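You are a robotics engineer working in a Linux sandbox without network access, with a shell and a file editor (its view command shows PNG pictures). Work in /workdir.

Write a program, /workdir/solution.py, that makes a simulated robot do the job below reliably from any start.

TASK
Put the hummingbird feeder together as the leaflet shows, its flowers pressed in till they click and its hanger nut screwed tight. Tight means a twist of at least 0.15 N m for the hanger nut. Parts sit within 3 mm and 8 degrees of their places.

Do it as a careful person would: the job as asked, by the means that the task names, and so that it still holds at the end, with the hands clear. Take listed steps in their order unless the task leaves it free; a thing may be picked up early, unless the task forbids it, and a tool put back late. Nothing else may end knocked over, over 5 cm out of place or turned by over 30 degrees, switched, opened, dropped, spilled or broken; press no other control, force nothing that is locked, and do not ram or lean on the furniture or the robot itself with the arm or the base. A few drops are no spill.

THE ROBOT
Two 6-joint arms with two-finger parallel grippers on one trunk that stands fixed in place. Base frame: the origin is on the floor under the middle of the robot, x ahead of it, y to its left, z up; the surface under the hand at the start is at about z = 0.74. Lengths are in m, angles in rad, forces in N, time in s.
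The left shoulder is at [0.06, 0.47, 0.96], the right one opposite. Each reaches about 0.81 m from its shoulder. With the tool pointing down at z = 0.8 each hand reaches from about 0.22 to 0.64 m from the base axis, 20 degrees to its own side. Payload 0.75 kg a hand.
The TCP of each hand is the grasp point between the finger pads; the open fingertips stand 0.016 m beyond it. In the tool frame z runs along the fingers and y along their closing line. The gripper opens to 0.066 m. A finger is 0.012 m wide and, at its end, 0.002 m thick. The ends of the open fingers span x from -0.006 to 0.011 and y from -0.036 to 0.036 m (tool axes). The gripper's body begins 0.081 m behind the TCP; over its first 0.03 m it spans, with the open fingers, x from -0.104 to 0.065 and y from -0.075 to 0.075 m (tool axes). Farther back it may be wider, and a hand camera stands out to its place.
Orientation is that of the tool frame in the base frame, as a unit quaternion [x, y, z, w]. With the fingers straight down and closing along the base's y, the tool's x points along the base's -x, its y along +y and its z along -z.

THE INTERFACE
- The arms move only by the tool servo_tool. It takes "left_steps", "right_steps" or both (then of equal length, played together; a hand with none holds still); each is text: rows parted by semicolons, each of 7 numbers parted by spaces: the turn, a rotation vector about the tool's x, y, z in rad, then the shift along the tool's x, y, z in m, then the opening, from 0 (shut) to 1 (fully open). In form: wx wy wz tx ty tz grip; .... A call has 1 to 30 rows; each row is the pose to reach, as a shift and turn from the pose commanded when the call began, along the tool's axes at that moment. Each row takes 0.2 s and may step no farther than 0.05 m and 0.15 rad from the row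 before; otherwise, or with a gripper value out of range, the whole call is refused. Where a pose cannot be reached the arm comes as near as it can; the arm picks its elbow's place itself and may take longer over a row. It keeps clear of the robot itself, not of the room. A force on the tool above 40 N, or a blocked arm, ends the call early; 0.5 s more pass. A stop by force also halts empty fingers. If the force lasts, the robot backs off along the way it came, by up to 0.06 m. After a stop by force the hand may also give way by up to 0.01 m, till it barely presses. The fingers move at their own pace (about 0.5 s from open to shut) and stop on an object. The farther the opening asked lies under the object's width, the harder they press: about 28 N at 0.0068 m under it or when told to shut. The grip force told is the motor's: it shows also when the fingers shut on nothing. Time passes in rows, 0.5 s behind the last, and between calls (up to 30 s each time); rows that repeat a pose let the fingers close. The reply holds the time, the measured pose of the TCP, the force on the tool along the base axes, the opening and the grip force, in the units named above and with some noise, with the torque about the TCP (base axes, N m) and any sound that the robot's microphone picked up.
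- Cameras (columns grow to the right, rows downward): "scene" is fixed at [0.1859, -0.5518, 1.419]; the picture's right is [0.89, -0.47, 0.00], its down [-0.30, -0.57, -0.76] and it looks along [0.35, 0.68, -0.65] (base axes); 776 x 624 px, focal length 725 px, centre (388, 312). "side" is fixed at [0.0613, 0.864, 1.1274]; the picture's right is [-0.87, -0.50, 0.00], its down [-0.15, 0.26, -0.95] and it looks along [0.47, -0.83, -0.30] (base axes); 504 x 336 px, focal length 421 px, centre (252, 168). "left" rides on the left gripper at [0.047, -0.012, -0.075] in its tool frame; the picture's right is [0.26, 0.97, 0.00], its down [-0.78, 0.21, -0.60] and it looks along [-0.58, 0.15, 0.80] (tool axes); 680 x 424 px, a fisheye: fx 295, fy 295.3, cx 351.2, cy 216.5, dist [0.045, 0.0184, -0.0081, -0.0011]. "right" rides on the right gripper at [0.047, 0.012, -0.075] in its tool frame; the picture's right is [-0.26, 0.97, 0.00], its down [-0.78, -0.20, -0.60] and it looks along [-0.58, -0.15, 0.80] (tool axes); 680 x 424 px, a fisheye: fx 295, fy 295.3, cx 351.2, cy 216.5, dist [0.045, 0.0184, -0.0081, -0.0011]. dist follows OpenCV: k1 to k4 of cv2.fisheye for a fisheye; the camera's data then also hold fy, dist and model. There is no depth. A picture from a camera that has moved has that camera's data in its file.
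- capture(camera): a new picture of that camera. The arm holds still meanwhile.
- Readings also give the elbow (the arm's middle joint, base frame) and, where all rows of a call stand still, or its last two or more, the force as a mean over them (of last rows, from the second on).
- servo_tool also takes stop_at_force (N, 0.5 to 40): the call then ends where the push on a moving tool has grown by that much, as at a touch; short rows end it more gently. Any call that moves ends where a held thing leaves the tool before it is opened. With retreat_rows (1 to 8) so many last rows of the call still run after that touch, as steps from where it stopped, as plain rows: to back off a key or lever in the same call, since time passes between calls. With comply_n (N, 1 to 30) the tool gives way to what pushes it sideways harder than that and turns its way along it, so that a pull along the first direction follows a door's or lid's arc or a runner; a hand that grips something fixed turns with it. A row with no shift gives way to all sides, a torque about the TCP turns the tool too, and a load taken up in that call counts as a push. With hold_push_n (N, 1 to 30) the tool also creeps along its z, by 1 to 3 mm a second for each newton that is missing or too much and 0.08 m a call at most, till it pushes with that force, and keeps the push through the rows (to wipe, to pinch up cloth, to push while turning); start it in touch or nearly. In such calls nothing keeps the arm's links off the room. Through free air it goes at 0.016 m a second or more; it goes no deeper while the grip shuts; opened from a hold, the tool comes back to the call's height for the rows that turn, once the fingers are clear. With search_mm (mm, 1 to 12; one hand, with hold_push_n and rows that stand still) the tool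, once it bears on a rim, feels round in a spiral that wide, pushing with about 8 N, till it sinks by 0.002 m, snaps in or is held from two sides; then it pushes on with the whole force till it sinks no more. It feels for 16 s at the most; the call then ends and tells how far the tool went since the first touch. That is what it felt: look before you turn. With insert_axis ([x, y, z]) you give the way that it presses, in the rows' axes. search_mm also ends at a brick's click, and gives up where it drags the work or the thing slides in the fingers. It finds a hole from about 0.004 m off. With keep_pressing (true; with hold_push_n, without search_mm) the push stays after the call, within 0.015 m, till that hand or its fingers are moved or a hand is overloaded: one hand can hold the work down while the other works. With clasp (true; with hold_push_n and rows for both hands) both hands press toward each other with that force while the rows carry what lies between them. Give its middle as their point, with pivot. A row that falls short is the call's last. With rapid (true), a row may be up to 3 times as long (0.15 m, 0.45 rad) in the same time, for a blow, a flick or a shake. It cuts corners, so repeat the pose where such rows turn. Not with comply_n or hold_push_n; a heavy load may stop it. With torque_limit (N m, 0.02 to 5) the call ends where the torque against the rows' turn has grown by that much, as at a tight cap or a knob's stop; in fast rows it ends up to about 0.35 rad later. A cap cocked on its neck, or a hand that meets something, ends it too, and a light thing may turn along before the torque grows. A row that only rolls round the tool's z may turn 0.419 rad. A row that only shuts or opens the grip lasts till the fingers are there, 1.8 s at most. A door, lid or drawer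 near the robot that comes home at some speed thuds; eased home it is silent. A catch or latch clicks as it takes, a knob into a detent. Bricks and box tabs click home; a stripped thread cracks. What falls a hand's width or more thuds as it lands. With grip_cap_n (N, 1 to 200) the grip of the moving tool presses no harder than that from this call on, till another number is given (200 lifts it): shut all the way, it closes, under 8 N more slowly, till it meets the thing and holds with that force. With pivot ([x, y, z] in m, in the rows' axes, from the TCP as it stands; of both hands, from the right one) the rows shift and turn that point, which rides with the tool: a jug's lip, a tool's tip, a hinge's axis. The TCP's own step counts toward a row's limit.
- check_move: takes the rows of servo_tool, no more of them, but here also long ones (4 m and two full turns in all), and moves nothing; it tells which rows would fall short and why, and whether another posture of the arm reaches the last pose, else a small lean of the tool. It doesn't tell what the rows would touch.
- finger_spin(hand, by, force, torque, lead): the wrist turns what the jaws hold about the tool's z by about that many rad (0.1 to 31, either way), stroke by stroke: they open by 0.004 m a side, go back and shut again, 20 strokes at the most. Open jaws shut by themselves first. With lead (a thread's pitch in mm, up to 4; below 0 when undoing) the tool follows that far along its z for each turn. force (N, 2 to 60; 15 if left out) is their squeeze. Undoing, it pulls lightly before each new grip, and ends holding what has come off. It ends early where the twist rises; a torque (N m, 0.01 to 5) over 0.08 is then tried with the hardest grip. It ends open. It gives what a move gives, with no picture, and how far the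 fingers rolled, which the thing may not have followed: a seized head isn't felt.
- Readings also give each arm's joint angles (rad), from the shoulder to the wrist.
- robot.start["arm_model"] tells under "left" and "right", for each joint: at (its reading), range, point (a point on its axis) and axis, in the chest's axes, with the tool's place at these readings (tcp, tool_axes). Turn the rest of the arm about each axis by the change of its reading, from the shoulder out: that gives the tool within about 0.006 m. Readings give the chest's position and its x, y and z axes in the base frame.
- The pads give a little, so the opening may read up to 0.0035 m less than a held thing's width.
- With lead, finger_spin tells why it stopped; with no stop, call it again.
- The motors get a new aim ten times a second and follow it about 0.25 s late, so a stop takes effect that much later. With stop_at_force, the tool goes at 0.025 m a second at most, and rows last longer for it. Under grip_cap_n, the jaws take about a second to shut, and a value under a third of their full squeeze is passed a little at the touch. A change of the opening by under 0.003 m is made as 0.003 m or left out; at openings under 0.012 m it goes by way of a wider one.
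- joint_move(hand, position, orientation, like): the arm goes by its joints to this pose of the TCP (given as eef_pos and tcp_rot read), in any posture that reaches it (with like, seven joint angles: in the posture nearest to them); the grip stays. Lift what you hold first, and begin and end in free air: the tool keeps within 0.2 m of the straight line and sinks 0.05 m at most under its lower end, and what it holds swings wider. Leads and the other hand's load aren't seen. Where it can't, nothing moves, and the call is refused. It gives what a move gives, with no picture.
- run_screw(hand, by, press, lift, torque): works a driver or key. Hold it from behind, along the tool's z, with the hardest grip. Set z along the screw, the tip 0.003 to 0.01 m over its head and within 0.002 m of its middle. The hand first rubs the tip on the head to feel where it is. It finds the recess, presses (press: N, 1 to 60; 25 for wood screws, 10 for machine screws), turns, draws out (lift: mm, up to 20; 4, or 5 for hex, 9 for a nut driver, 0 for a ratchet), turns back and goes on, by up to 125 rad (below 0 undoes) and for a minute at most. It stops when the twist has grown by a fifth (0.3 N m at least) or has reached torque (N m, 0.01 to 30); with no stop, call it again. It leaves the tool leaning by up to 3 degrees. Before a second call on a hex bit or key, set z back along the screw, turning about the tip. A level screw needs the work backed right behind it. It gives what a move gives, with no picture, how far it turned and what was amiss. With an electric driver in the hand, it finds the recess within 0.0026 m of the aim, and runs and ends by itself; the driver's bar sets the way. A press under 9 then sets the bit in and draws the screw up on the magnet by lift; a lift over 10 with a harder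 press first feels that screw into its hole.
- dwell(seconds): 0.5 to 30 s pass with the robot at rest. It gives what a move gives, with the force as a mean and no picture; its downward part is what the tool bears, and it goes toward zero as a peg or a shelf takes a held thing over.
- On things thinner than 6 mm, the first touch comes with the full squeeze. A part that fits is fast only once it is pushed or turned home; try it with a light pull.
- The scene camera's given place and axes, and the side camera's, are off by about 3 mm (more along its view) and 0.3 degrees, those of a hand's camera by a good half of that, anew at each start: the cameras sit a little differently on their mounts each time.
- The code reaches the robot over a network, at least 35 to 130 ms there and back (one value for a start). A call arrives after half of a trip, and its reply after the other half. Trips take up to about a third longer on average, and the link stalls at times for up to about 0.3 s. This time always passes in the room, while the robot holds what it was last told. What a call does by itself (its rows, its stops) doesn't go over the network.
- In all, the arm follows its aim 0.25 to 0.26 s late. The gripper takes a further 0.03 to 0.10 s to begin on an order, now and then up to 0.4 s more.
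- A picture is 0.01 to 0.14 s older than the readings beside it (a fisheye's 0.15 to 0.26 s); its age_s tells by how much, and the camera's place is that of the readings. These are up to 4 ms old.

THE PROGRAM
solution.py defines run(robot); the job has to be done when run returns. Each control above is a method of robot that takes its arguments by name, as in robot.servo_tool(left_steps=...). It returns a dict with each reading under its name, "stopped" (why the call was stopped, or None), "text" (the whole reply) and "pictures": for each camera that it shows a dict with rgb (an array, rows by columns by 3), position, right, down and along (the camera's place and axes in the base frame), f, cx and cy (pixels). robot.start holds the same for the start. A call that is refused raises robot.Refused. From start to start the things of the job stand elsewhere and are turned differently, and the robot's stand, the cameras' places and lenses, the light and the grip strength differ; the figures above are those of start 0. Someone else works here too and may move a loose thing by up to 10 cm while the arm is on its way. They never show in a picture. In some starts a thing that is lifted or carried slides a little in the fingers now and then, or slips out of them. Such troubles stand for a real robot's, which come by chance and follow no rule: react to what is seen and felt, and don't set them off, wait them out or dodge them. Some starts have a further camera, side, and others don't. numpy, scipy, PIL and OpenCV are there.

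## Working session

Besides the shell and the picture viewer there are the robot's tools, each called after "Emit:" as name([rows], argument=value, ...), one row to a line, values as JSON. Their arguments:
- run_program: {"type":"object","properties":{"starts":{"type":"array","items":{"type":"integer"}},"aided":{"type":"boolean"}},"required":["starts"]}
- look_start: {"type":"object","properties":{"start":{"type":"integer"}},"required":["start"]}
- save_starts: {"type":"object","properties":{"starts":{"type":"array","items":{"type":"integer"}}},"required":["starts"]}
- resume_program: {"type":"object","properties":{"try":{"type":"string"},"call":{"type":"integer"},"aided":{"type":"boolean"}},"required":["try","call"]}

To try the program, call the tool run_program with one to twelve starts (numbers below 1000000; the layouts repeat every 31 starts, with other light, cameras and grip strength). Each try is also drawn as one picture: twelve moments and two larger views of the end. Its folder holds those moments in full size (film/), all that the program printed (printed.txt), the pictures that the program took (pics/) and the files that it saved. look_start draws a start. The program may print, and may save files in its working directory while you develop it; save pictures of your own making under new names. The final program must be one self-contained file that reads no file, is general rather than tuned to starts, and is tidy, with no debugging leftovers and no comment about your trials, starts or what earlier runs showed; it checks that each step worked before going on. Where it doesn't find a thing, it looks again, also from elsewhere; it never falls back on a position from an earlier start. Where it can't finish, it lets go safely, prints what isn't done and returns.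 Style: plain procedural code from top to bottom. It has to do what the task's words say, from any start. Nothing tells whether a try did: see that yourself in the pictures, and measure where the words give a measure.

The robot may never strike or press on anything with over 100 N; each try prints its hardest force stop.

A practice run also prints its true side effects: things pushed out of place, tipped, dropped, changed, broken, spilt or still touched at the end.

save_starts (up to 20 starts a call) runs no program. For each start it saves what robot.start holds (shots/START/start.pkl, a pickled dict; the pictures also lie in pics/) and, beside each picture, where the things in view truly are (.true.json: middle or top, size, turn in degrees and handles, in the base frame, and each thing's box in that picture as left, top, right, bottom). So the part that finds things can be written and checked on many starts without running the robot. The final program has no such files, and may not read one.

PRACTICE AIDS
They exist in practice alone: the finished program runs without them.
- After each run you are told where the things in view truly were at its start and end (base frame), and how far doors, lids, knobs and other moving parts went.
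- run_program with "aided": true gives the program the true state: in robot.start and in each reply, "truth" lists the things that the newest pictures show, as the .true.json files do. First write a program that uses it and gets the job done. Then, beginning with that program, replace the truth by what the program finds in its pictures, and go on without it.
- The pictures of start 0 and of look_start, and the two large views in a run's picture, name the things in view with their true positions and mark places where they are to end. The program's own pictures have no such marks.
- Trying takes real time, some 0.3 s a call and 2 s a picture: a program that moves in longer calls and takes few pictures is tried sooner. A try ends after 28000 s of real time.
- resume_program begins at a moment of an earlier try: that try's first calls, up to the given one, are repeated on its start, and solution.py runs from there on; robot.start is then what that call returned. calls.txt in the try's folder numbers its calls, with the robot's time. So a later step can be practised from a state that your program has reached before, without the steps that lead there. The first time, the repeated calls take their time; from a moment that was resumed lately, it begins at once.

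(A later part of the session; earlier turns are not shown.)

```bash
cd /workdir; cat src/c_job.py
```

```text
def roll(hand, angle, step, **options):
    """Turn the tool about its own axis; a positive angle is clockwise from above."""
    count = int(abs(angle) / step) + 1
    return play(hand, [[0, 0, angle * min(k / count, 1), 0, 0, 0] for k in range(1, min(count + 1, 30) + 1)], **options)


def ease(hand):
    """Take the push off the tool."""
    press(hand, 1, 6)
    play(hand, [[0, 0, 0, *np.array(creep_axis(hand, 0.45)) * -0.004]])


def let_go(hand, opening):
    ease(hand)
    set_grip(hand, opening)


def rise(hand, by):
    return move(hand, shifted(tool(hand), UP * by), 0.012)


def park(hand):
    goal = tool_at([0.28, 0.42 * hand["side"], 1.0], 0.0, 0.0)
    if np.linalg.norm(tool(hand)[1] - goal[1]) > 0.04:
        travel(hand, goal, CLEAR)


def choose_hand(hands, *points):
    """The hand that has the shorter way to the points. The other one gets out of the way."""
    near, *others = sorted(hands, key=lambda hand: flat_distance(points, hand["shoulder"]).max())
    for other in others:
        park(other)
    return near


# ---------------------------------------------------------------- finding the parts

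def foot_height(world, kind):
    return TABLE + {"flower": SLOT_FLOOR, "cover": COVER_SEAT * world["covered"]}.get(kind, 0.0)


def slots(world):
    return place(world["holder"], [[k * SLOT_PITCH, 0, SLOT_FLOOR] for k in range(-2, 3)])


def look_alikes(world, kind):
    """Places where a patch of that part's colour is something else."""
    return [(world["cover"][1], RADIUS["cover"])] if kind in ("flower", "cup", "nut") and "cover" in world else []


def guesses(hands, world, kind):
    """Where the part may stand: where it was last seen, then what the hands find as they look over the table."""
    z, avoid = foot_height(world, kind), look_alikes(world, kind)
    last = world.get(kind, level_pose([0.45, 0.0, z]))
    if kind in world:
        yield last
    for spot in sorted(SPOTS, key=lambda spot: flat_distance(spot, last[1])):
        hand = choose_hand(hands, spot)
        travel(hand, view_pose(hand, spot, 0.22), CLEAR)
        result = find(look(hand), kind, z, (0.02, 0.005), last[1], avoid=avoid)
        if result:
            yield levelled(result)


def locate(hands, world, kind, *targets):
    """Bring a hand over a standing part. Gives the hand and the part's pose as that hand sees it.

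    A flower has to fit closely, since one that lies on its face has nearly the same outline.
    """
    z, least = foot_height(world, kind), 0.65 if kind == "flower" else None
    for guess in guesses(hands, world, kind):
        pose = guess
        for _ in range(3):
            aim = pose[1] * [1, 1, 0] + UP * z
            hand = choose_hand(hands, aim, *targets)
            hand["opening"] = OPEN
            travel(hand, view_pose(hand, aim), CLEAR)
            pose = sight(hand, kind, (pose[0], aim), avoid=look_alikes(world, kind), least=least)
            if pose is None:
                break
            if flat_distance(pose[1], aim) < 0.06:
                world[kind] = pose[0], pose[1] * [1, 1, 0] + UP * z
                return hand, pose
    raise Unfinished(f"the {kind} was not found standing on the table")


def survey(hands, world):
    """Calibrate both hand cameras and get a first idea of where the parts are."""
    for hand in hands:
        travel(hand, tool_at([0.33, 0.02 + 0.24 * hand["side"], 0.99], 0.0, 0.0), CLEAR)
        calibrate_mount(hand, look(hand))
    scene = make_view(hands[0]["robot"].capture(camera="scene")["pictures"]["scene"])
    for kind in ("cover", "dish", "holder", "cup", "nut"):
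        result = find(scene, kind, TABLE, (0.002, 0.001), avoid=look_alikes(world, kind))
        if result:
            world[kind] = levelled(result)
    locate(hands, world, "holder")
    world["flower"] = level_pose(max(slots(world), key=lambda slot: slot[1]))


def site_cost(hands, world, points):
    """How bad the places are for the feeder: it should stand free, within easy reach of both hands."""
    things = [*place(world["holder"], segment([-0.11, 0, 0], [0.11, 0, 0], 12)[0])]
    things += [world[kind][1] for kind in ("cup", "nut") if kind in world]
    room = flat_distance(points[:, None], np.array(things)).min(1)
    if "cover" in world:
        room = np.minimum(room, flat_distance(points, world["cover"][1]) - 0.06)
    reach_left, reach_right = (flat_distance(points, hand["shoulder"]) for hand in hands)
    return reach_right + 2 * np.maximum(0, reach_left - 0.54) + 2 * np.maximum(0, 0.15 - room)


def bench(hand):
    """A place on the free part of the table, in front of that arm."""
    return np.array([0.46, 0.44 * hand["side"], TABLE])


def choose_site(hands, world):
    grid = level_grid((0.325, 0.46), (-0.01, 0.25), TABLE, 0.005)
    return grid[np.argmin(site_cost(hands, world, grid))]


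# ---------------------------------------------------------------- picking up and putting down

def is_holding(hand):
    return hand["opening"] == 0 and read(hand, "gripper_width") > 0.002


def grasp_point(kind, part):
    """Where the pads take the part. The more a flower lies on its face, the nearer that is to its stem."""
    if kind == "free flower":
        return place(part, UP * (FLOWER_RIM + 0.0125 * min(0.0, part[0][2, 2]))) + UP * 0.003
    return part[1] + UP * GRASP_HEIGHT[kind]


def crowding(pose, points):
    """How much the tapering fingers and the gripper's body crowd the points; over 1 they may brush one."""
    x, y, z = place(invert(pose), np.reshape(points, (-1, 3))).T
    back = TIPS[2] - z
    fingers = [x - 0.009 - 0.21 * back, -x - 0.36 * back, abs(y) - 0.019 - 0.4 * back, -back]
    body = [x - 0.068, -x - 0.104, abs(y) - 0.075, z + 0.078]
    gaps = np.linalg.norm(np.maximum(0.0, [fingers, body]), axis=1).min(0)
    return (np.maximum(0.0, 2.2 - gaps / 0.005) ** 2).sum()


def effort(hand, pose, obstacles):
    """How hard it is to put a part down in that pose of the tool."""
    turned = wrap(yaw_of(pose) - outward(hand, pose[1]) - 0.4 * hand["side"])
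    return strain(hand, pose) + 0.3 * turned ** 2 + crowding(pose, obstacles)


def beside_seat(world, kind):
    """What the fingers have to keep clear of at that part's seat: for a flower, the rod's tip."""
    return [world["cover"][1] + UP * (ROD_TOP - COVER_SEAT)] if kind == "flower" else []


def plan_grasp(hand, world, kind, part, target):
    """The tool's axes for a grasp that is easy both at the part and at its target."""
    options, side = [], hand["side"]
    for tilt in np.arange(0, 41, 2.5) * DEG:
        there = min(strain(hand, tool_at(target, outward(hand, target) + yaw * side, tilt)) for yaw in (0.3, 0.8))
        for yaw in np.arange(-60, 61, 10) * DEG:
            pose = tool_at(grasp_point(kind, part), outward(hand, part[1]) + yaw, tilt)
            if kind == "flower":
                yaws = seat_of(world, kind)[1] + yaw_of(pose) - bearing(part[0][:, 0])
                there = min(effort(hand, tool_at(target, other, tilt), beside_seat(world, kind)) for other in yaws)
            cost = strain(hand, pose) + there + 4 * (tilt - GRASP_TILT[kind]) ** 2 + 0.2 * (yaw - 0.3 * side) ** 2
            if kind == "nut":
                cost += 2 * max(0.0, abs(pose[0][:, 1] @ part[0][:, 0]) - 0.3) ** 2
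            options.append((cost, pose[0]))
    return min(options, key=lambda option: option[0])[1]


def plan_stretch(hand, kind, part):
    """The tool's axes for the least slanting grasp that gets to a distant part."""
    for tilt in np.arange(45, 59, 2.5) * DEG:
        pose = tool_at(grasp_point(kind, part), outward(hand, part[1]), tilt)
        if is_in_reach(hand, pose):
            break
    return pose[0]


def reach(hand, kind, part, axes):
    """Bring the open fingers round the part, looking at each step. Gives its pose, or None if it has gone.

    The last look only refines the pose, since the fingers may then hide much of the part.
    """
    def grasp_pose(back):
        return axes, grasp_point(kind, part) + UP * 0.005 * is_slanting - axes @ (PINCH + UP * back)

    is_slanting = kind in ("cup", "nut") and lean(-axes[:, 2]) > 42 * DEG
    hand["opening"] = OPENING[kind]
    move(hand, grasp_pose(0.075), 0.02)
    for back, is_last in ((0.028, False), (0.0, False), (0.0, True)):
        seen = sight(hand, kind, part, within=0.02)
        if seen is not None and flat_distance(seen[1], part[1]) < 0.025:
            part = seen
        elif not is_last:
            return None
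        if back:
            move(hand, grasp_pose(back), 0.015, 1)
        elif not descend(hand, grasp_pose(0.0), PINCH, 0.0015):
            return None
    return part


def refit(hand, kind, view):
    """Measure how the part lies in the fingers, in which it may have slid. Tells whether it was recognised."""
    shape = "free flower" if kind == "flower" else kind
    now = tool(hand)
    guess, pivot = compose(now, hand["grasped"]), place(now, PINCH)
    slack = (0.03, 0.1, 0.003, 0.002) if kind == "cover" else (0.004, 0.1, 0.002, 0.0002)
    best = fit(view, shape, guess, slack, (10, 6, 4, 3, 2, 2), pivot)
    for angle, drop in ((0.0, 0.0), (-0.2, 0.0), (0.2, 0.0), (0.0, 0.007)):
        swing = turn(now[0][:, 1] * angle)
        start = swing @ guess[0], pivot + swing @ (guess[1] - pivot) - UP * drop
        other = fit(view, shape, start, (0.12, 0.2, 0.008, 0.008), (22, 16, 10, 6, 4, 3, 2, 2), pivot)
        axes, position = other["pose"]
        slid = np.linalg.norm(position - guess[1]) > 0.004 or lean(axes[:, 2], guess[0][:, 2]) > 0.1
        if (slid or best["score"] < 0.4) and other["score"] > best["score"] + 0.05:
            best = other
    if best["score"] > 0.35:
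        hand["held"] = compose(invert(now), best["pose"])
    return best["score"] > 0.35


def grasp(hand, kind, part, axes):
    """Shut the fingers on the part, which they centre between them. Tells whether they have it."""
    part = reach(hand, kind, part, axes)
    if part is None:
        return False
    centred = shifted(part, -tool(hand)[0][:, 1] * place(invert(tool(hand)), grasp_point(kind, part))[1])
    hand["held"] = hand["grasped"] = compose(invert(tool(hand)), centred)
    hand["source"] = part[1]
    if not WIDTHS[kind][0] < set_grip(hand, 0.0) < WIDTHS[kind][1]:
        set_grip(hand, OPENING[kind])
    return is_holding(hand)


def withdraw(hand):
    move(hand, shifted(tool(hand), tool(hand)[0][:, 2] * -0.05), 0.015)


def pick(hands, world, kind, target):
    """Find the part and lift it. Gives the hand. A part at the arm's full stretch is first fetched nearer."""
    for _ in range(6):
        hand, part = locate(hands, world, kind, target)
        if kind in ("cup", "nut") and flat_distance(part[1], hand["shoulder"]) > 0.72:
            if grasp(hand, kind, part, plan_stretch(hand, kind, part)):
                set_aside(hand, world, kind)
        elif grasp(hand, kind, part, plan_grasp(hand, world, kind, part, target)):
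            rise(hand, 0.035)
            if is_holding(hand) and refit(hand, kind, look(hand)) or kind == "flower":
                return hand
            if is_holding(hand):
                sink(hand)
            set_grip(hand, OPENING[kind])
        withdraw(hand)
    raise Unfinished(f"the {kind} could not be picked up")


def held_pose(hand):
    return compose(tool(hand), hand["held"])


def holding_at(hand, position, yaw):
    """The tool's pose that has the held part level at that position."""
    return compose(level_pose(position, yaw), invert(hand["held"]))


def plan_yaw(hand, position, yaws=np.arange(0, 360, 10) * DEG, obstacles=()):
    """Of the part's possible yaws at that position, the one that is easiest for the arm."""
    return min(yaws, key=lambda yaw: effort(hand, holding_at(hand, position, yaw), obstacles))


def carry(hand, position, yaw, clearance):
    """Take the held part to the position, with its foot that far over the table on the way."""
    pose = holding_at(hand, position, yaw)
    travel(hand, pose, TABLE + clearance + pose[1][2] - position[2])
    return is_holding(hand)


def sink(hand):
    """Let the tool creep down till it or what it holds rests on something."""
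    row = take_up(hand, np.array([0.0, 1.0, 1.0]))[1]
    for step in range(8):
        before, holding = hand["pose"][1][2], is_holding(hand)
        press(hand, 3, 10, 0.07, row * (step == 0))
        if before - hand["pose"][1][2] < 0.006 or holding != is_holding(hand):
            break


def put_down(hand, position, clearance):
    yaw = plan_yaw(hand, position)
    if carry(hand, position + UP * 0.02, yaw, clearance):
        descend(hand, holding_at(hand, position + UP * 0.008, yaw), hand["held"][1], 0.004)
        if is_holding(hand):
            sink(hand)
            ease(hand)
    set_grip(hand, OPEN)
    rise(hand, 0.05)


def set_aside(hand, world, kind):
    """Put the held part down where it is easy to grasp anew."""
    put_down(hand, bench(hand), 0.15)
    if kind != "flower":
        world[kind] = level_pose(bench(hand))


def next_aim(kind, misses):
    """Where the hole most likely is, given the offsets at which the part has missed it."""
    grid = level_grid((-4, 4.1), (-4, 4.1), 0.0, 0.25)
    chance = (1 + flat_distance(grid, 0.0) ** 2 / 4) ** -2
    for miss in misses:
        chance *= 1 - 0.8 * np.exp(-flat_distance(grid, miss / PLAY[kind]) ** 2 / 1.2)
    return grid[np.argmax(chance)] * PLAY[kind]


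def lower_onto(hand, seat, yaw, touch):
    """Lower the held part to just over the height at which it would touch if it missed, then let it sink.

    Tells whether it has gone in.
    """
    descend(hand, holding_at(hand, seat + UP * (touch + 0.003), yaw), hand["held"][1], 0.0008)
    if is_holding(hand):
        sink(hand)
    off = held_pose(hand)[1] - seat
    return is_holding(hand) and flat_distance(off, 0.0) < 0.009 and -0.008 < off[2] < min(0.55 * touch, 0.012)


# ---------------------------------------------------------------- a flower that has fallen

def is_astray(world, flower):
    """Tells whether what looks like a flower is neither the nut, nor in the holder, nor in a filled port."""
    middle = place(flower, FLOWER_MIDDLE)
    in_holder = flat_distance(slots(world), middle).min() < 0.03 and lean(flower[0][:, 2]) < 0.6
    in_port = any(flat_distance(seat_of(world, "flower", port)[0], middle) < 0.015 for port in world["filled"])
    return not in_holder and not in_port and flat_distance(world["nut"][1], middle) > 0.03


def strays(hand, world, spot, distance, within):
    """Look down at the spot. Gives the poses of the flowers that lie astray near it, the surest first."""
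    hand["opening"] = OPEN
    travel(hand, view_pose(hand, spot, distance), CLEAR if flat_distance(tool(hand)[1], spot) > 0.1 else TABLE)
    view = look(hand)
    if flat_distance(spot, world["cover"][1]) < 0.15:
        see_feeder(hand, world, view)
    patches, view = candidates(view, "flower", spot[2], spot, within, (), 12), without_perch(view)
    fits = [fit_fallen(view, patch[1] + UP * 0.009) for patch in patches]
< truncated lines 352-457 >
...      near = bench(worker) if hand is worker else meeting_place(hands, world)
            lay_down(hand, world, near, facing)
    raise Unfinished("a fallen flower could not be picked up")


# ---------------------------------------------------------------- the steps of the leaflet

def bring_dish(hands, world):
    """Stand the dish where both hands can work on it."""
    for _ in range(5):
        site = choose_site(hands, world)
        if "dish" in world and flat_distance(world["dish"][1], site) < 0.03:
            dish = locate(hands, world, "dish")[1]
            here, best = site_cost(hands, world, np.array([dish[1], site]))
            if here < best + 0.05 and dish[1][0] > 0.3:
                return
        hand = pick(hands, world, "dish", site + UP * GRASP_HEIGHT["dish"])
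        put_down(hand, site, 0.06)
        world["dish"] = level_pose(site)
    raise Unfinished("the dish could not be brought within reach")


def fit_cover(hands, world):
    """The cover hides the rod from the hand that holds it. So that hand sights the rod beforehand, from the
    very pose it will come back to, and the other hand watches that the dish stays where it is."""
    left, right = hands
    touch = ROD_TOP - COVER_SEAT - 0.0067
    for _ in range(4):
        bring_dish(hands, world)
        park(right)
        facing = outward(left, world["dish"][1]) + 0.4
        travel(left, tool_at(world["dish"][1] + UP * 0.135, facing, 0.0), CLEAR)
        dish = sight(left, "dish", world["dish"])
        if dish is None:
            continue
        sighted = left["tilt"], left["lift"]
        seat = dish[1] + UP * COVER_SEAT
        pick([left], world, "cover", seat + UP * 0.1)
        left["tilt"], left["lift"] = sighted
        yaw = facing - yaw_of(holding_at(left, seat, 0.0))
        if not carry(left, seat + UP * (touch + 0.045), yaw, 0.13):
            continue
        side = heading(outward(right, seat) + 0.25)
        travel(right, tool_at(dish[1] - 0.2 * side + UP * 0.18, bearing(side), 0.3), CLEAR)
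        watched = sight(dict(right), "dish", dish)
        park(right)
        if watched is not None and flat_distance(watched[1], dish[1]) < 0.04:
            misses = []
            while len(misses) < 8:
                refit(left, "cover", look(left))
                if lower_onto(left, seat + next_aim("cover", misses), yaw, touch):
                    world["cover"], world["covered"] = level_pose(seat, yaw), True
                    let_go(left, OPEN)
                    rise(left, 0.075)
                    return
                if not is_holding(left):
                    break
                misses.append(held_pose(left)[1] - seat)
                move(left, holding_at(left, seat + UP * (touch + 0.025), yaw), 0.01)
        if is_holding(left):
            put_down(left, left["source"], 0.13)
    raise Unfinished("the cover is not on the rod")


def seat_of(world, kind, port=0):
    """The position of a seated part's foot, and the yaws that it may have there."""
    cover = world["cover"]
    if kind == "flower":
        yaws = bearing(cover[0][:, 0]) + np.arange(5) * FIFTH
        return place(cover, heading(port * FIFTH) * PORT_RADIUS + UP * SEAT[kind]), yaws
    return cover[1] + UP * SEAT[kind], np.arange(0, 360, 10) * DEG


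def note_feeder(world, before, cover):
    """Take the cover's new pose, with the ports numbered as before."""
    yaw = bearing(before[0][:, 0])
    world["cover"] = level_pose(cover[1], yaw + wrap(bearing(cover[0][:, 0]) - yaw, FIFTH))


def see_feeder(hand, world, view):
    cover = sight(hand, "cover", world["cover"], without_flowers(view))
    if cover is not None:
        note_feeder(world, world["cover"], cover)
        aim_view(hand, view)
    return cover is not None


def inspect(hands, world, *targets):
    """Look at the feeder from above. Gives the hand and its view."""
    before = world["cover"]
    hand, cover = locate(hands, world, "cover", *targets)
    note_feeder(world, before, cover)
    return hand, aim_view(hand, hand["view"])


def is_seated(view, world, kind, port=0):
    seat, yaws = seat_of(world, kind, port)
    result = fit_any_yaw(view, kind, level_pose(seat, yaws[0]), (0.001, 0.3, 0.003, 0.002), (8, 6, 4, 3, 2, 2))
    return result["score"] > 0.42 and flat_distance(result["pose"][1], seat) < 0.006


def are_seated(hands, world, kind, ports):
    """Tells whether such a part shows at each of these seats, to the nearer hand or else to the other one."""
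    near, far = sorted(hands, key=lambda hand: flat_distance(world["cover"][1], hand["shoulder"]))
    for hand, other in ((near, far), (far, near)):
        park(other)
        view = inspect([hand], world)[1]
        ports = [port for port in ports if not is_seated(view, world, kind, port)]
        if not ports:
            break
    return not ports


def hover(hand, world, kind, port):
    """Bring the held part close over its seat, by what the camera shows on the way. Gives the seat and the yaw.

    Gives None if the part has left the fingers, or lies in them so badly that it has been put down for a new grasp.
    If the closest view fails twice, the one from higher up has to do.
    """
    touch = TOUCH[kind] - SEAT[kind]
    seat, yaws = seat_of(world, kind, port)
    yaw = plan_yaw(hand, seat, yaws, beside_seat(world, kind))
    distance = 0.0 if flat_distance(held_pose(hand)[1], seat) < 0.02 else 0.05
    for attempt in range(7):
        axis = holding_at(hand, seat, yaw)[0][:, 2]
        position = seat + UP * (touch + 0.025)
        if distance:
            position = position + axis / axis[2] * max(distance, TABLE + 0.13 - position[2])
        if not carry(hand, position, yaw, 0.13 if distance else 0.0):
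            return None
        view, before = look(hand), seat
        seen = see_feeder(hand, world, view)
        refit(hand, kind, view)
        seat, yaws = seat_of(world, kind, port)
        yaw = min(yaws, key=lambda other: abs(wrap(other - yaw)))
        is_over = (seen or attempt > 1) and not distance and flat_distance(seat, before) < 0.012
        falls_short = is_over and not is_in_reach(hand, holding_at(hand, seat + UP * touch, yaw))
        if falls_short or read(hand, "gripper_width") < WIDTHS[kind][0]:
            set_aside(hand, world, kind)
            return None
        if is_over:
            return seat, yaw
        distance = min(distance + 0.05, 0.15) if not seen else 0.05 * (flat_distance(seat, before) > 0.04)
    raise Unfinished("the feeder is not to be seen")


def press_home(hand, forces):
    """Press a flower ever harder till it clicks. Tells whether it has."""
    for force in forces:
        if not hand["clicked"]:
            press(hand, force)
    return hand["clicked"]


def insert(hand, world, kind, port=0):
    """Put the held part into its place on the cover and let go. Tells whether it was felt or heard to go home.

    The arm drifts outward as it sinks, so it aims that much short, and it gives outward again once it touches.
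    """
    drift, give, misses = np.array([0.0012, 0.0, 0.0]), np.array([0.0012, 0.0, 0.0]), []
    while len(misses) < 24:
        found = hover(hand, world, kind, port)
        if found is None:
            return False
        (seat, yaw), aim = found, next_aim(kind, misses)
        hand["clicked"] = False
        is_in = lower_onto(hand, seat + arm_plane(hand) @ (aim - drift), yaw, TOUCH[kind] - SEAT[kind])
        if is_in or not is_holding(hand):
            is_in = is_in and (kind != "flower" or press_home(hand, (17, 21)))
            let_go(hand, OPENING[kind])
            rise(hand, 0.05)
            return is_in
        misses.append((held_pose(hand)[1] - seat) @ arm_plane(hand) - give)
        drift += np.clip(misses[-1] - aim, -0.003, 0.003) * [0.4, 0.4, 0.0]
        ease(hand)
        rise(hand, 0.02)
    raise Unfinished(f"the {kind} would not go into its place")


def push_flower(hand, world, port):
    """Press a flower that stands loose in its port with the fingertips. Tells whether it clicked."""
    tips = TIPS + [0.004, 0.0, 0.0]
    top = seat_of(world, "flower", port)[0] + UP * FLOWER_TOP
    axes = view_pose(hand, top, 0.016)[0]
    hand["opening"], hand["clicked"] = 0.017, False
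    move(hand, (axes, top - axes @ (tips + UP * 0.06)), 0.02)
    if see_feeder(hand, world, look(hand)):
        top = seat_of(world, "flower", port)[0] + UP * FLOWER_TOP
        move(hand, (axes, top + UP * 0.025 - axes @ tips), 0.015)
        descend(hand, (axes, top + UP * 0.004 - axes @ tips), tips)
        sink(hand)
        press_home(hand, (18, 26))
        ease(hand)
    rise(hand, 0.06)
    return hand["clicked"]


def pick_flower(hands, world, seat, is_lost):
    """Take a flower from the holder. A fallen one is taken if one has just been lost or none stands there."""
    hand = pick_fallen(hands, world, seat) if is_lost else None
    try:
        return hand or pick(hands, world, "flower", seat + UP * GRASP_HEIGHT["flower"])
    except Unfinished:
        hand = pick_fallen(hands, world, seat)
        if hand is None:
            raise
        return hand


def fit_flower(hands, world, port):
    """A flower that has not clicked is pressed again if it stands in the port, and searched for if it doesn't."""
    for attempt in range(4):
        seat = seat_of(world, "flower", port)[0]
        hand = pick_flower(hands, world, seat, is_lost=attempt > 0)
        if is_holding(hand) and insert(hand, world, "flower", port):
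            return
        for _ in range(3):
            if not are_seated(hands, world, "flower", [port]):
                break
            if push_flower(inspect(hands, world, seat)[0], world, port):
                return
        else:
            break
    raise Unfinished("a flower has not clicked into its port")


def fit_flowers(hands, world):
    """Each hand first looks at the cover, which tells it how it is tilted. The far ports are filled first."""
    left, right = hands
    inspect([left], world)
    park(left)
    inspect([right], world)
    for port in sorted(range(5), key=lambda port: -flat_distance(seat_of(world, "flower", port)[0], right["shoulder"])):
        fit_flower(hands, world, port)
        world["filled"].append(port)
    if not are_seated(hands, world, "flower", range(5)):
        raise Unfinished("not all flowers show in their ports")


def fit_on_rod(hands, world, kind):
    for _ in range(5):
        hand = pick(hands, world, kind, seat_of(world, kind)[0] + UP * GRASP_HEIGHT[kind])
        if insert(hand, world, kind) or are_seated(hands, world, kind, [0]):
            return
    raise Unfinished(f"the {kind} is not on the rod")


def fit_cup(hands, world):
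    fit_on_rod(hands, world, "cup")


def fit_nut(hands, world):
    fit_on_rod(hands, world, "nut")


def turn_to(hand, facing, angle):
    """Roll the tool till its yaw lies that far from the facing."""
    roll(hand, wrap(yaw_of(tool(hand)) - facing - angle / 2) - angle / 2, 0.35)


def measure_nut(hand, nut, facing):
    """The nut's pose from two views half a turn apart, which ends with the wrist wound back. None if it isn't seen."""
    eyes, shoulders = [], []
    for angle in (-np.pi / 2, np.pi / 2):
        if abs(wrap(yaw_of(tool(hand)) - facing - angle)) > 0.7:
            turn_to(hand, facing, angle)
        view = look(hand)
        result = fit_any_yaw(view, "nut", nut, (0.001, 0.3, 0.004, 0.002), (14, 10, 6, 4, 3, 2, 2))
        if result["score"] < 0.33:
            return None
        nut = levelled(result)
        eyes.append(view["eye"])
        shoulders.append(nut[1] + UP * NUT_BODY)
    return nut[0], crossing(eyes, shoulders) - UP * NUT_BODY


def approach_nut(hand, world, facing):
    """Bring the fingers over the ring. Gives a first guess of the nut's pose."""
    hand["opening"] = OPENING["ring"]
    travel(hand, tool_at(seat_of(world, "nut")[0] + UP * 0.085, facing, 0.0, TIPS), CLEAR + 0.02)
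    if not see_feeder(hand, world, look(hand)):
        inspect([hand], world)
        hand["opening"] = OPENING["ring"]
    nut = level_pose(seat_of(world, "nut")[0])
    travel(hand, tool_at(nut[1] + UP * 0.06, facing, 0.0, TIPS), tool(hand)[1][2])
    return nut


def grip_ring(hand, nut, facing, height):
    """Shut the fingers flat on the ring, their tips that high over the nut's foot. Gives the wrist's free turn."""
    angle = wrap(bearing(nut[0][:, 0]) - facing - 0.6, np.pi) + 0.6
    goal = tool_at(nut[1] + UP * height, facing + angle, 0.0, TIPS)
    turn_to(hand, facing, angle)
    error = tool(hand)[1] - goal[1]
    if error[2] < 0.006 and flat_distance(error, 0.0) > 0.0015:
        move(hand, shifted(goal, UP * 0.012), 0.01)
    descend(hand, goal, TIPS, 0.0012)
    set_grip(hand, 0.0)
    return angle + np.pi / 2


def screw_nut(hands, world):
    """Run the nut down by its ring in half turns, then tighten it. The push keeps the dish from turning along.

    For the hard twist the fingertips have to clamp the ring's lower arc: shut in its hole, they could catch in it.
    """
    hand = choose_hand(hands, world["cover"][1])
    facing = outward(hand, world["cover"][1])
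    turned, nut, height = 0.0, None, GRASP_HEIGHT["ring"]
    for _ in range(30):
        nut = measure_nut(hand, nut or approach_nut(hand, world, facing), facing)
        if nut is None:
            continue
        stroke = grip_ring(hand, nut, facing, height)
        push = 6 if turned < 2 * np.pi else 12 if turned < 9.5 * np.pi else 18
        press(hand, push, 5)
        before = read(hand, "joint angles")[6]
        resists = roll(hand, stroke, 0.25, hold_push_n=push, torque_limit=0.1)["stopped"]
        turned += abs(read(hand, "joint angles")[6] - before)
        tight = False
        if not is_holding(hand):
            height = max(height - 0.001, GRASP_HEIGHT["ring"] - 0.003)
        elif resists and turned > 6 * np.pi:
            press(hand, 25)
            tight = "torque" in (roll(hand, 0.85, 0.03, hold_push_n=25, torque_limit=TWIST)["stopped"] or "")
        let_go(hand, OPENING["ring"])
        if tight:
            rise(hand, 0.06)
            return
    raise Unfinished("the nut is not tight")


def run(robot):
    hands = [make_hand(robot, name) for name in ("left", "right")]
    world = {"covered": False, "filled": []}
    to_do = [("finding the parts", survey), ("fitting the cover", fit_cover), ("pressing the flowers in", fit_flowers),
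             ("fitting the moat cup", fit_cup), ("setting the nut on the rod", fit_nut), ("tightening it", screw_nut)]
    try:
        while to_do:
            to_do[0][1](hands, world)
            to_do.pop(0)
        print("The feeder is put together.")
    except (Unfinished, robot.Refused) as trouble:
        print(f"Stopped: {trouble}. Not done: {', '.join(name for name, _ in to_do)}.")
    for hand in hands:
        if is_holding(hand):
            put_down(hand, hand["source"], 0.14)
    for hand in hands:
        park(hand)
```

```bash
cd /workdir; sed -n 350,460p src/c_job.py; cat src/z_dev.py; cat exp/e_far.py
```

```text
    patches, view = candidates(view, "flower", spot[2], spot, within, (), 12), without_perch(view)
    fits = [fit_fallen(view, patch[1] + UP * 0.009) for patch in patches]
    distinct = []
    for result in sorted(fits, key=merit, reverse=True):
        if merit(result) > 0.5 and all(flat_distance(result["pose"][1], other[1]) > 0.03 for other in distinct):
            distinct.append(result["pose"])
    return [pose for pose in distinct if is_astray(world, pose)]


def find_fallen(hands, world, worker, near):
    """Search for a fallen flower. Gives the hand that is to take it, if possible the worker, and the flower's pose."""
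    for spot in [near, *sorted(SPOTS, key=lambda spot: flat_distance(spot, near))]:
        found = strays(choose_hand(hands, spot), world, spot * [1, 1, 0] + UP * (TABLE + 0.015), 0.17, 0.22)
        for middle in sorted((place(pose, FLOWER_MIDDLE) for pose in found), key=lambda p: flat_distance(p, near)):
            is_handy = (flat_distance([worker["shoulder"], meeting_place(hands, world)], middle) < [0.62, 0.05]).any()
            hand = choose_hand(hands, worker["shoulder"] if is_handy else middle)
            for flower in strays(hand, world, middle - UP * 0.009, 0.11, 0.04):
                return hand, flower
    return None, None


def clutter(world):
    """Points on the feeder, on the things that stand about it and on the plinth's edge."""
    feeder = [circle(0.1, 0.008, 60)[0], circle(PORT_RADIUS, 0.02, 20)[0], segment(UP * 0.02, UP * 0.075, 6)[0]]
    holder = [segment([-0.12, y, 0.018], [0.12, y, 0.018], 24)[0] for y in (-0.022, 0.022)]
    others = [place(world[kind], circle(RADIUS[kind], 0.026, 8)[0]) for kind in ("cup", "nut") if kind in world]
    others += [segment(PLINTH - [0, 0.5, drop], PLINTH + [0, 0.5, -drop], 100)[0] for drop in (0.0, 0.035)]
    return np.vstack([place(world["cover"], np.vstack(feeder)), place(world["holder"], np.vstack(holder)), *others])


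def meeting_place(hands, world):
    """A free place on the table that both hands reach."""
    grid = level_grid((0.27, 0.5), (-0.2, 0.2), TABLE, 0.005)
    room = flat_distance(grid[:, None], clutter(world)).min(1)
    farther = np.maximum(*(flat_distance(grid, hand["shoulder"]) for hand in hands))
    return grid[np.argmin(farther + (room < 0.05))]


def free_pose(hand, world, point, misfit):
    """The tool's pose at the point that is easy, clear of the things about, and has little of that misfit."""
    obstacles = clutter(world)
    poses = [tool_at(point, outward(hand, point) + yaw, tilt)
             for tilt in np.arange(-25, 46, 5) * DEG for yaw in np.arange(-110, 111, 10) * DEG]
    return min(poses, key=lambda pose: strain(hand, pose) + 0.15 * crowding(pose, obstacles) + misfit(pose[0])
               + 0.05 * wrap(yaw_of(pose) - outward(hand, point)) ** 2)


def plan_fetch(hand, world, flower):
    """The tool's axes for a steep grasp across a fallen flower."""
    def misfit(axes):
        return 2 * lean(-axes[:, 2]) ** 2 + 3 * (axes[:, 1] @ flower[0][:, 2]) ** 2

    return free_pose(hand, world, grasp_point("free flower", flower), misfit)[0]


def draw_clear(hand, world):
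    """Draw the held flower out from under the perch, if it lies there."""
    middle = place(held_pose(hand), FLOWER_MIDDLE)
    short = RADIUS["cover"] + 0.025 - flat_distance(middle, world["cover"][1])
    if short > 0 and middle[2] < TABLE + 0.022:
        move(hand, shifted(tool(hand), heading(bearing(middle - world["cover"][1])) * short + UP * 0.003), 0.008, 1)


def lay_down(hand, world, spot, facing):
    """Put the held flower down, as nearly on its side and with its stem toward the facing as the arm can."""
    def misfit(axes):
        return 2 * lean(axes @ hand["held"][0][:, 2], tumbled(spot, facing, LYING)[0][:, 2]) ** 2

    pose = free_pose(hand, world, spot + UP * 0.015, misfit)
    if travel(hand, view_pose(hand, spot), CLEAR) and move(hand, shifted(pose, UP * 0.06), 0.02):
        if descend(hand, shifted(pose, UP * 0.01), PINCH, 0.004):
            sink(hand)
            ease(hand)
    set_grip(hand, OPENING["flower"])
    withdraw(hand)


def pick_fallen(hands, world, seat):
    """Take a fallen flower so that it can be held upright. Gives the hand, or None if no flower lies about.

    That takes a slanting grasp of a flower that lies with its stem away from the hand. So it is first laid out
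    like that on the free side of the table, if need be by way of a place that both hands reach.
    """
    locate(hands, world, "nut")
    locate(hands, world, "holder")
    worker, near = choose_hand(hands, seat), world["cover"][1]
    facing = -worker["side"] * np.pi / 2
    for _ in range(8):
        hand, flower = find_fallen(hands, world, worker, near)
        if hand is None:
            return None
        near = place(flower, FLOWER_MIDDLE)
        tilt, yaw = lean(flower[0][:, 2]), bearing(-flower[0][:, 2])
        on_bench = flat_distance(near, bench(worker)) < 0.07
        ready = on_bench and abs(tilt - LYING) < 0.35 and abs(wrap(yaw - facing)) < 0.5
        if ready:
            flower, axes = tumbled(near, yaw, LYING), tool_at(near, yaw, SLANT)[0]
        elif on_bench and tilt > 2.6:
            axes = tool_at(near, facing, SLANT)[0]
        else:
            axes = plan_fetch(hand, world, flower)
        if grasp(hand, "free flower", flower, axes):
            draw_clear(hand, world)
        withdraw(hand)
        if is_holding(hand) and ready:
            return hand
        if is_holding(hand):
            near = bench(worker) if hand is worker else meeting_place(hands, world)
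            lay_down(hand, world, near, facing)
    raise Unfinished("a fallen flower could not be picked up")



# ================================================================ DEV ONLY
import pickle as _pk, time as _time, traceback as _tb
np.set_printoptions(precision=1, suppress=True, linewidth=170)
_LOG, _VIEWS, _TRUTH = [], [], {}
_N = [0]
_print = print
_OUT = []
def print(*a, **k):
    import io; b = io.StringIO(); _print(*a, file=b, **k); _OUT.append(b.getvalue())
    t = b.getvalue()
    if globals().get('VERBOSE') or not t.startswith(('#', '  ', '==', 'A ', 'B ', 'C ', 'D ', 'E ')) or 'left the tool' in t or 'FAILED' in t or 'push_flower' in t: _print(t[:300] if 'Traceback' not in t else t, end='' if t[:300].endswith('\n') else '\n')
class _Proxy:
    def __init__(s, r): s._r = r; s.start = r.start; s.Refused = r.Refused; s._note('start', {}, r.start)
    def _note(s, k, a, d):
        for c, p in d.get('pictures', {}).items(): p['tag'] = '%03d_%s' % (_N[0], c)
        e = {x: v for x, v in d.items() if x != 'pictures'}
        e['pics'] = {c: {x: v for x, v in p.items() if x != 'rgb'} for c, p in d.get('pictures', {}).items()}
        _LOG.append((k, a, e))
        if d.get('truth'):
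            _TRUTH.clear()
            for t in d['truth']: _TRUTH.setdefault(t['name'], []).append(t)
        extra = [l for l in d.get('text', '').split('\n') if not l.startswith(('clock', 'left_', 'right_', 'chest', 'truth')) and 'joints allow' not in l and not (l.startswith('stops so far') and not d.get('stopped'))]
        if k not in ('start', 'capture') and (d.get('stopped') or any(extra)): print('   [%d %s] %s' % (_N[0], k, ' | '.join(extra)[:400]))
    def __getattr__(s, k):
        def f(**a):
            d = getattr(s._r, k)(**a); _N[0] += 1; s._note(k, a, d); return d
        return f
_make_view, _fit = make_view, fit
def make_view(picture):
    v = _make_view(picture); v['dev'] = {'rgb': picture['rgb'], 'tag': picture.get('tag'), 'fits': {}}; _VIEWS.append(v['dev']); return v
def fit(view, kind, guess, *a, **k):
    r = _fit(view, kind, guess, *a, **k)
    fits = view['dev']['fits']; uv0 = pixels(view, r['pose'][1]); key = (kind, int(uv0[0] // 60), int(uv0[1] // 60)) if kind == 'flower' else kind
    if key not in fits or fits[key]['score'] < r['score'] + 0.03:
        pts, ac, off, found, shown = measure_edges(view, kind, r['pose'], 2)
        fits[key] = {'score': r['score'], 'uv': pixels(view, pts), 'ok': found & (abs(off) < 1), 'shown': shown, 'kind': kind, 'pose': r['pose'], 'cam': (view['axes'], view['eye'])}
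    return r
def tr(name, near=None):
    ts = _TRUTH.get(name, [])
    if near is not None: ts = sorted(ts, key=lambda t: np.linalg.norm(np.array(t['centre']) - near))[:1]
    return ' '.join('%s c%s foot%.3f yaw%.0f tilt%s' % (name, t['centre'], t['foot_top_z'][0], t['yaw'], t['tilt']) for t in ts)
def st(hand, tag=''):
    p = tool(hand)
    print('#%d %s %s t%.0f tcp%s tilt%s lift%.1f F%s w%.1f' % (_N[0], tag, hand['name'], hand['reading']['clock'], p[1] * 1e3, hand['tilt'] / DEG, hand['lift'] * 1e3, read(hand, 'contact_force'), read(hand, 'gripper_width') * 1e3))
def save_state(name, hands, world):
    _pk.dump(([{k: v for k, v in h.items() if k not in ('robot', 'view')} for h in hands], world), open(name + '.pkl', 'wb')); print('== state', name, 'at call', _N[0])
def load_state(path, robot):
    hands, world = _pk.load(open(path, 'rb'))
    world.setdefault('filled', [])
    for h in hands:
        h['robot'] = robot; h.setdefault('opening', h.get('grip', 1) * 0.066); h.setdefault('slack', np.zeros(3)); h.setdefault('clicked', False); h.setdefault('stretched', False)
        if 'left_eef_pos' in robot.start: note(h, robot.start)
        else: note(h, h['reading'])
    return hands, world
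_NAMES = {'dish': 'feeder dish', 'cover': 'feeder cover', 'cup': 'ant moat cup', 'nut': 'hanger nut', 'flower': 'flower port', 'holder': 'flower holder'}
_KIND = [None]
def _true(kind, near):
    ts = sorted(_TRUTH.get(_NAMES[kind], []), key=lambda t: np.linalg.norm(np.array(t['centre']) - near))
    return ts[0] if ts else None
def _tstr(kind, near):
    t = _true(kind, near)
    return 'true none' if not t else 'true %s tilt%s' % (np.array([*t['centre'][:2], t['foot_top_z'][0]]) * 1e3, t['tilt'])
def _wrap(name, after, before=None):
    if name not in globals(): return
    f = globals()[name]
    def g(*a, **k):
        if before: before(*a, **k)
        r = f(*a, **k); after(r, *a, **k); return r
    globals()[name] = g
def _score(kind):
    return ' '.join('%.2f' % f['score'] for f in _VIEWS[-1]['fits'].values() if f['kind'].endswith(kind))
def _rel(hand, kind, seat):
    """estimated and true offset of the held part from its seat, in the arm's plane"""
    p = held_pose(hand); A = arm_plane(hand); t = _true(kind, p[1]); c = _true('dish' if kind == 'cover' else 'cover', seat)
    s = 'est %s tilt %.1f' % ((p[1] - seat) @ A * 1e3, lean(p[0][:, 2]) / DEG)
    if t and c:
        q = np.array(c['centre'])
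        if kind == 'flower': q = min(q + heading((c['yaw'] - 18) * DEG + np.arange(5) * FIFTH) * PORT_RADIUS, key=lambda x: flat_distance(x, t['centre']))
        d = np.array(t['centre']) - q; d[2] = t['foot_top_z'][0] - seat[2]
        s += ' true %s tilt %s ERR %s %s' % (d @ A * 1e3, t['tilt'], kind, (p[1] - seat - d) @ A * 1e3)
    return s
_wrap('locate', lambda r, hands, world, kind, *a: print('#%d locate %s %s %s sc %s %s lift %.1f tilt %s' % (_N[0], kind, r[0]['name'], r[1][1] * 1e3, _score(kind), _tstr(kind, r[1][1]), r[0]['lift'] * 1e3, r[0]['tilt'][:2] / DEG)))
_wrap('is_seated', lambda r, view, world, kind, port=0: print('   seated?', kind, port, r, _score(kind)))
_wrap('push_flower', lambda r, *a: print('#%d push_flower' % _N[0], r))
_wrap('reach', lambda r, hand, kind, part, axes: print('#%d  reach %s tilt %.0f %s sc %s' % (_N[0], kind, lean(-axes[:, 2]) / DEG, 'FAILED' if r is None else place(invert(tool(hand)), grasp_point(kind, r)) * 1e3, _score(kind))))
def _refit_before(hand, kind, view=None): hand['dev held'] = hand['grasped']; _KIND[0] = kind
_wrap('refit', lambda r, hand, kind, view=None: print('#%d  refit %s w%.1f %s d%s rot%s sc %s / cover %s' % (_N[0], kind, read(hand, 'gripper_width') * 1e3, r, (hand['held'][1] - hand['dev held'][1]) * 1e3, turn_vector(hand['held'][0] @ hand['dev held'][0].T) / DEG, _score(kind), _score('cover'))), _refit_before)
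_wrap('lower_onto', lambda r, hand, seat, yaw, touch: print('#%d  lowered %s %s end %s' % (_N[0], _KIND[0], r, (held_pose(hand)[1] - seat) @ arm_plane(hand) * 1e3)), lambda hand, seat, yaw, touch: print('#%d  hover %s' % (_N[0], _rel(hand, _KIND[0], seat))))
def _fl(p): return '%s tilt %.0f stem %.0f %s' % (place(p, UP * .012) * 1e3, lean(p[0][:, 2]) / DEG, bearing(-p[0][:, 2]) / DEG, _tstr('flower', place(p, UP * .012)))
_wrap('find_fallen', lambda r, *a: print('F#%d found' % _N[0], 'none' if r[0] is None else r[0]['name'] + ' ' + _fl(r[1])))
_wrap('grasp', lambda r, hand, kind, part, axes: kind == 'free flower' and print('F#%d grasp %s w%.1f yaw %.0f tilt %.0f F%s' % (_N[0], r, read(hand, 'gripper_width') * 1e3, yaw_of((axes,)) / DEG, np.arcsin(axes[2, 0]) / -DEG, read(hand, 'contact_force')), _tstr('flower', tool(hand)[1])))
_wrap('lay_down', lambda r, hand, world, spot, facing: print('F#%d laid yaw %.0f tilt %.0f' % (_N[0], yaw_of(tool(hand)) / DEG, np.arcsin(tool(hand)[0][2, 0]) / -DEG), _tstr('flower', spot)))
def _yaws():
    y = [(_true(k, 0) or {}).get('yaw', np.nan) for k in ('nut', 'dish')]
    return 'rel %.0f dish %.0f' % (wrap(y[0] - y[1], 360), y[1])
def _roll_after(r, hand, angle, step, **o):
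    if o: print('#%d   roll %.2f j7 %.2f z%.1f Fz %.1f Tz %.2f w%.1f g%.0f' % (_N[0], angle, read(hand, 'joint angles')[6], tool(hand)[1][2] * 1e3, read(hand, 'contact_force')[2], read(hand, 'torque')[2], read(hand, 'gripper_width') * 1e3, read(hand, 'gripper_force')))
_wrap('roll', _roll_after)
_wrap('measure_nut', lambda r, hand, nut, facing: print('#%d  nut %s sc %s %s %s' % (_N[0], None if r is None else '%s yaw %.0f/%s' % (r[1] * 1e3, bearing(r[0][:, 0]) / DEG % 180, (_true('nut', 0) or {}).get('yaw', 0) % 180), _score('nut'), _tstr('nut', nut[1]), _yaws())))
for _n in ('survey', 'fit_cover', 'fit_flowers', 'fit_on_rod', 'screw_nut'):
    _wrap(_n, lambda r, hands, world, *a, _n=_n: (world.__setitem__('dev stage', _n + ''.join(a)), save_state(_n + ''.join(a), hands, world)))
def _probe(r, hands, world):
    if not PROBE or not _TRUTH: return
    hand = choose_hand(hands, world["cover"][1]); facing = outward(hand, world["cover"][1])
    print('PROBE start', _yaws())
    nut = measure_nut(hand, approach_nut(hand, world, facing), facing)
    if nut is None: return
    grip_ring(hand, nut, facing, 0.027); press(hand, 28); s = ''
    for k in range(9):
        play(hand, [[0, 0, 0.04, 0, 0, 0]] * 2, hold_push_n=28)
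        y = _yaws().split(); s += ' %.2f/%s/%s' % (read(hand, 'torque')[2], y[1], y[3])
        if read(hand, 'torque')[2] > 0.5: break
    print('PROBE', s); let_go(hand, 0.042); rise(hand, 0.06)
PROBE = True
_wrap('screw_nut', _probe)
_run = run
def run(robot):
    try:
        p = _Proxy(robot); _run(p)
        if robot.start.get('truth'): p.capture(camera='scene'); print('END', _yaws())
    except Exception: print(_tb.format_exc())
    _pk.dump(_LOG, open('log.pkl', 'wb'))
    _pk.dump([{k: v for k, v in d.items() if k != 'rgb'} for d in _VIEWS], open('fits.pkl', 'wb'))
    open('dev.txt', 'w').write(''.join(_OUT))


def put_far(hands, world, kind, far):
    global PINCH
    hand, part = locate(hands, world, kind, far)
    keep = PINCH
    if grasp(hand, kind, part, tool_at(part[1], outward(hand, part[1]), 57.5 * DEG)[0]):
        rise(hand, 0.07)
        yaw = outward(hand, far) - yaw_of(holding_at(hand, far, 0.0))
        carry(hand, far + UP * 0.02, yaw, 0.08)
        descend(hand, holding_at(hand, far + UP * 0.006, yaw), hand['held'][1], 0.004)
        sink(hand); ease(hand); set_grip(hand, OPEN); withdraw(hand)
        world[kind] = level_pose(far)
    print('F put far', kind, held_pose(hand)[1] * 1e3, 'joints', read(hand, 'joint angles'))




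def ring_off(hand, nut):
    view = look(hand)
    fits = [fit_any_yaw(view, 'nut', shifted(nut, tool(hand)[0][:, 1] * s), (0.1, 0.3, 0.01, 0.004), (20, 14, 10, 6, 4, 3, 2, 2)) for s in (0, -0.018, 0.018)]
    r = max(fits, key=lambda r: r['score'])
    return place(invert(tool(hand)), r['pose'][1] + UP * 0.037), r['score']


def cycles(hands, world, heights):
    hand = choose_hand(hands, world["cover"][1])
    facing = outward(hand, world["cover"][1])
    nut = None
    for h in heights:
        nut = measure_nut(hand, nut or approach_nut(hand, world, facing), facing)
        if nut is None: print('F no nut'); continue
        grip_ring(hand, nut, facing, h)
        press(hand, 18, 5); press(hand, 25)
        w0, j0 = read(hand, 'gripper_width'), read(hand, 'joint angles')[6]
        r = roll(hand, 0.85, 0.03, hold_push_n=25, torque_limit=TWIST)['stopped']
        w1, j1, g = read(hand, 'gripper_width'), read(hand, 'joint angles')[6], read(hand, 'gripper_force')
        let_go(hand, OPENING['ring'])
        off, sc = ring_off(hand, nut)
        print('F#%d cycle h%.1f w%.1f>%.1f g%.0f turn %.2f stop %s off %s sc %.2f' % (_N[0], h * 1e3, w0 * 1e3, w1 * 1e3, g, abs(j1 - j0), bool(r), off * 1e3, sc))
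        if abs(off[1]) > 0.008:
            nut = level_pose(place(tool(hand), off) - UP * 0.037, bearing(nut[0][:, 0]))
            for name in ('none', 'reverse', 'push', 'forward'):
                if name == 'reverse':
                    roll(hand, -0.3, 0.1); roll(hand, 0.3, 0.1)
                if name == 'push':
                    set_grip(hand, 0.0); roll(hand, -0.1, 0.05); set_grip(hand, 0.042)
                if name == 'forward':
                    move(hand, shifted(tool(hand), tool(hand)[0][:, 0] * 0.015), 0.005)
                low = tool(hand)
                rise(hand, 0.045)
                ok = see_feeder(hand, world, look(hand))
                print('F#%d  after %s feeder seen on table: %s Fz %.1f' % (_N[0], name, ok, read(hand, 'contact_force')[2]))
                if ok: break
                move(hand, low, 0.01)
            nut = None
            if not ok: return


def run(robot):
    _wrap('grasp', lambda r, hand, kind, part, axes: kind in ('cup', 'nut') and print('F#%d grasp %s %s d%.3f tilt %.0f/%.0f w%.1f F%s joints %s' % (_N[0], kind, r, flat_distance(part[1], hand['shoulder']), lean(-axes[:, 2]) / DEG, lean(-tool(hand)[0][:, 2]) / DEG, read(hand, 'gripper_width') * 1e3, read(hand, 'contact_force'), read(hand, 'joint angles'))))
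    _wrap('set_aside', lambda r, hand, world, kind: print('F#%d aside joints %s' % (_N[0], read(hand, 'joint angles'))))
    hands = [make_hand(robot, name) for name in ("left", "right")]
    world = {"covered": False, "filled": []}
    try:
        survey(hands, world); fit_cover(hands, world)
        inspect(hands[:1], world); park(hands[0]); inspect(hands[1:], world)
        cup = locate(hands, world, 'cup')[1][1]
        known = flat_distance(cup, [0.605, -0.048, 0]) < 0.012
        for kind in ('cup', 'nut'):
            put_far(hands, world, kind, np.array([0.69, -0.01 - 0.02 * (kind == 'nut'), TABLE] if known else [0.79, -0.31, TABLE]))
            fit_on_rod(hands, world, kind); print('F', kind, 'on')
        screw_nut(hands, world); print('F tight')
        cycles(hands, world, [0.0275] * 4 + [0.0315] * 6)
    except Unfinished as e:
        print('F unfinished', e)
    for hand in hands: park(hand)
```

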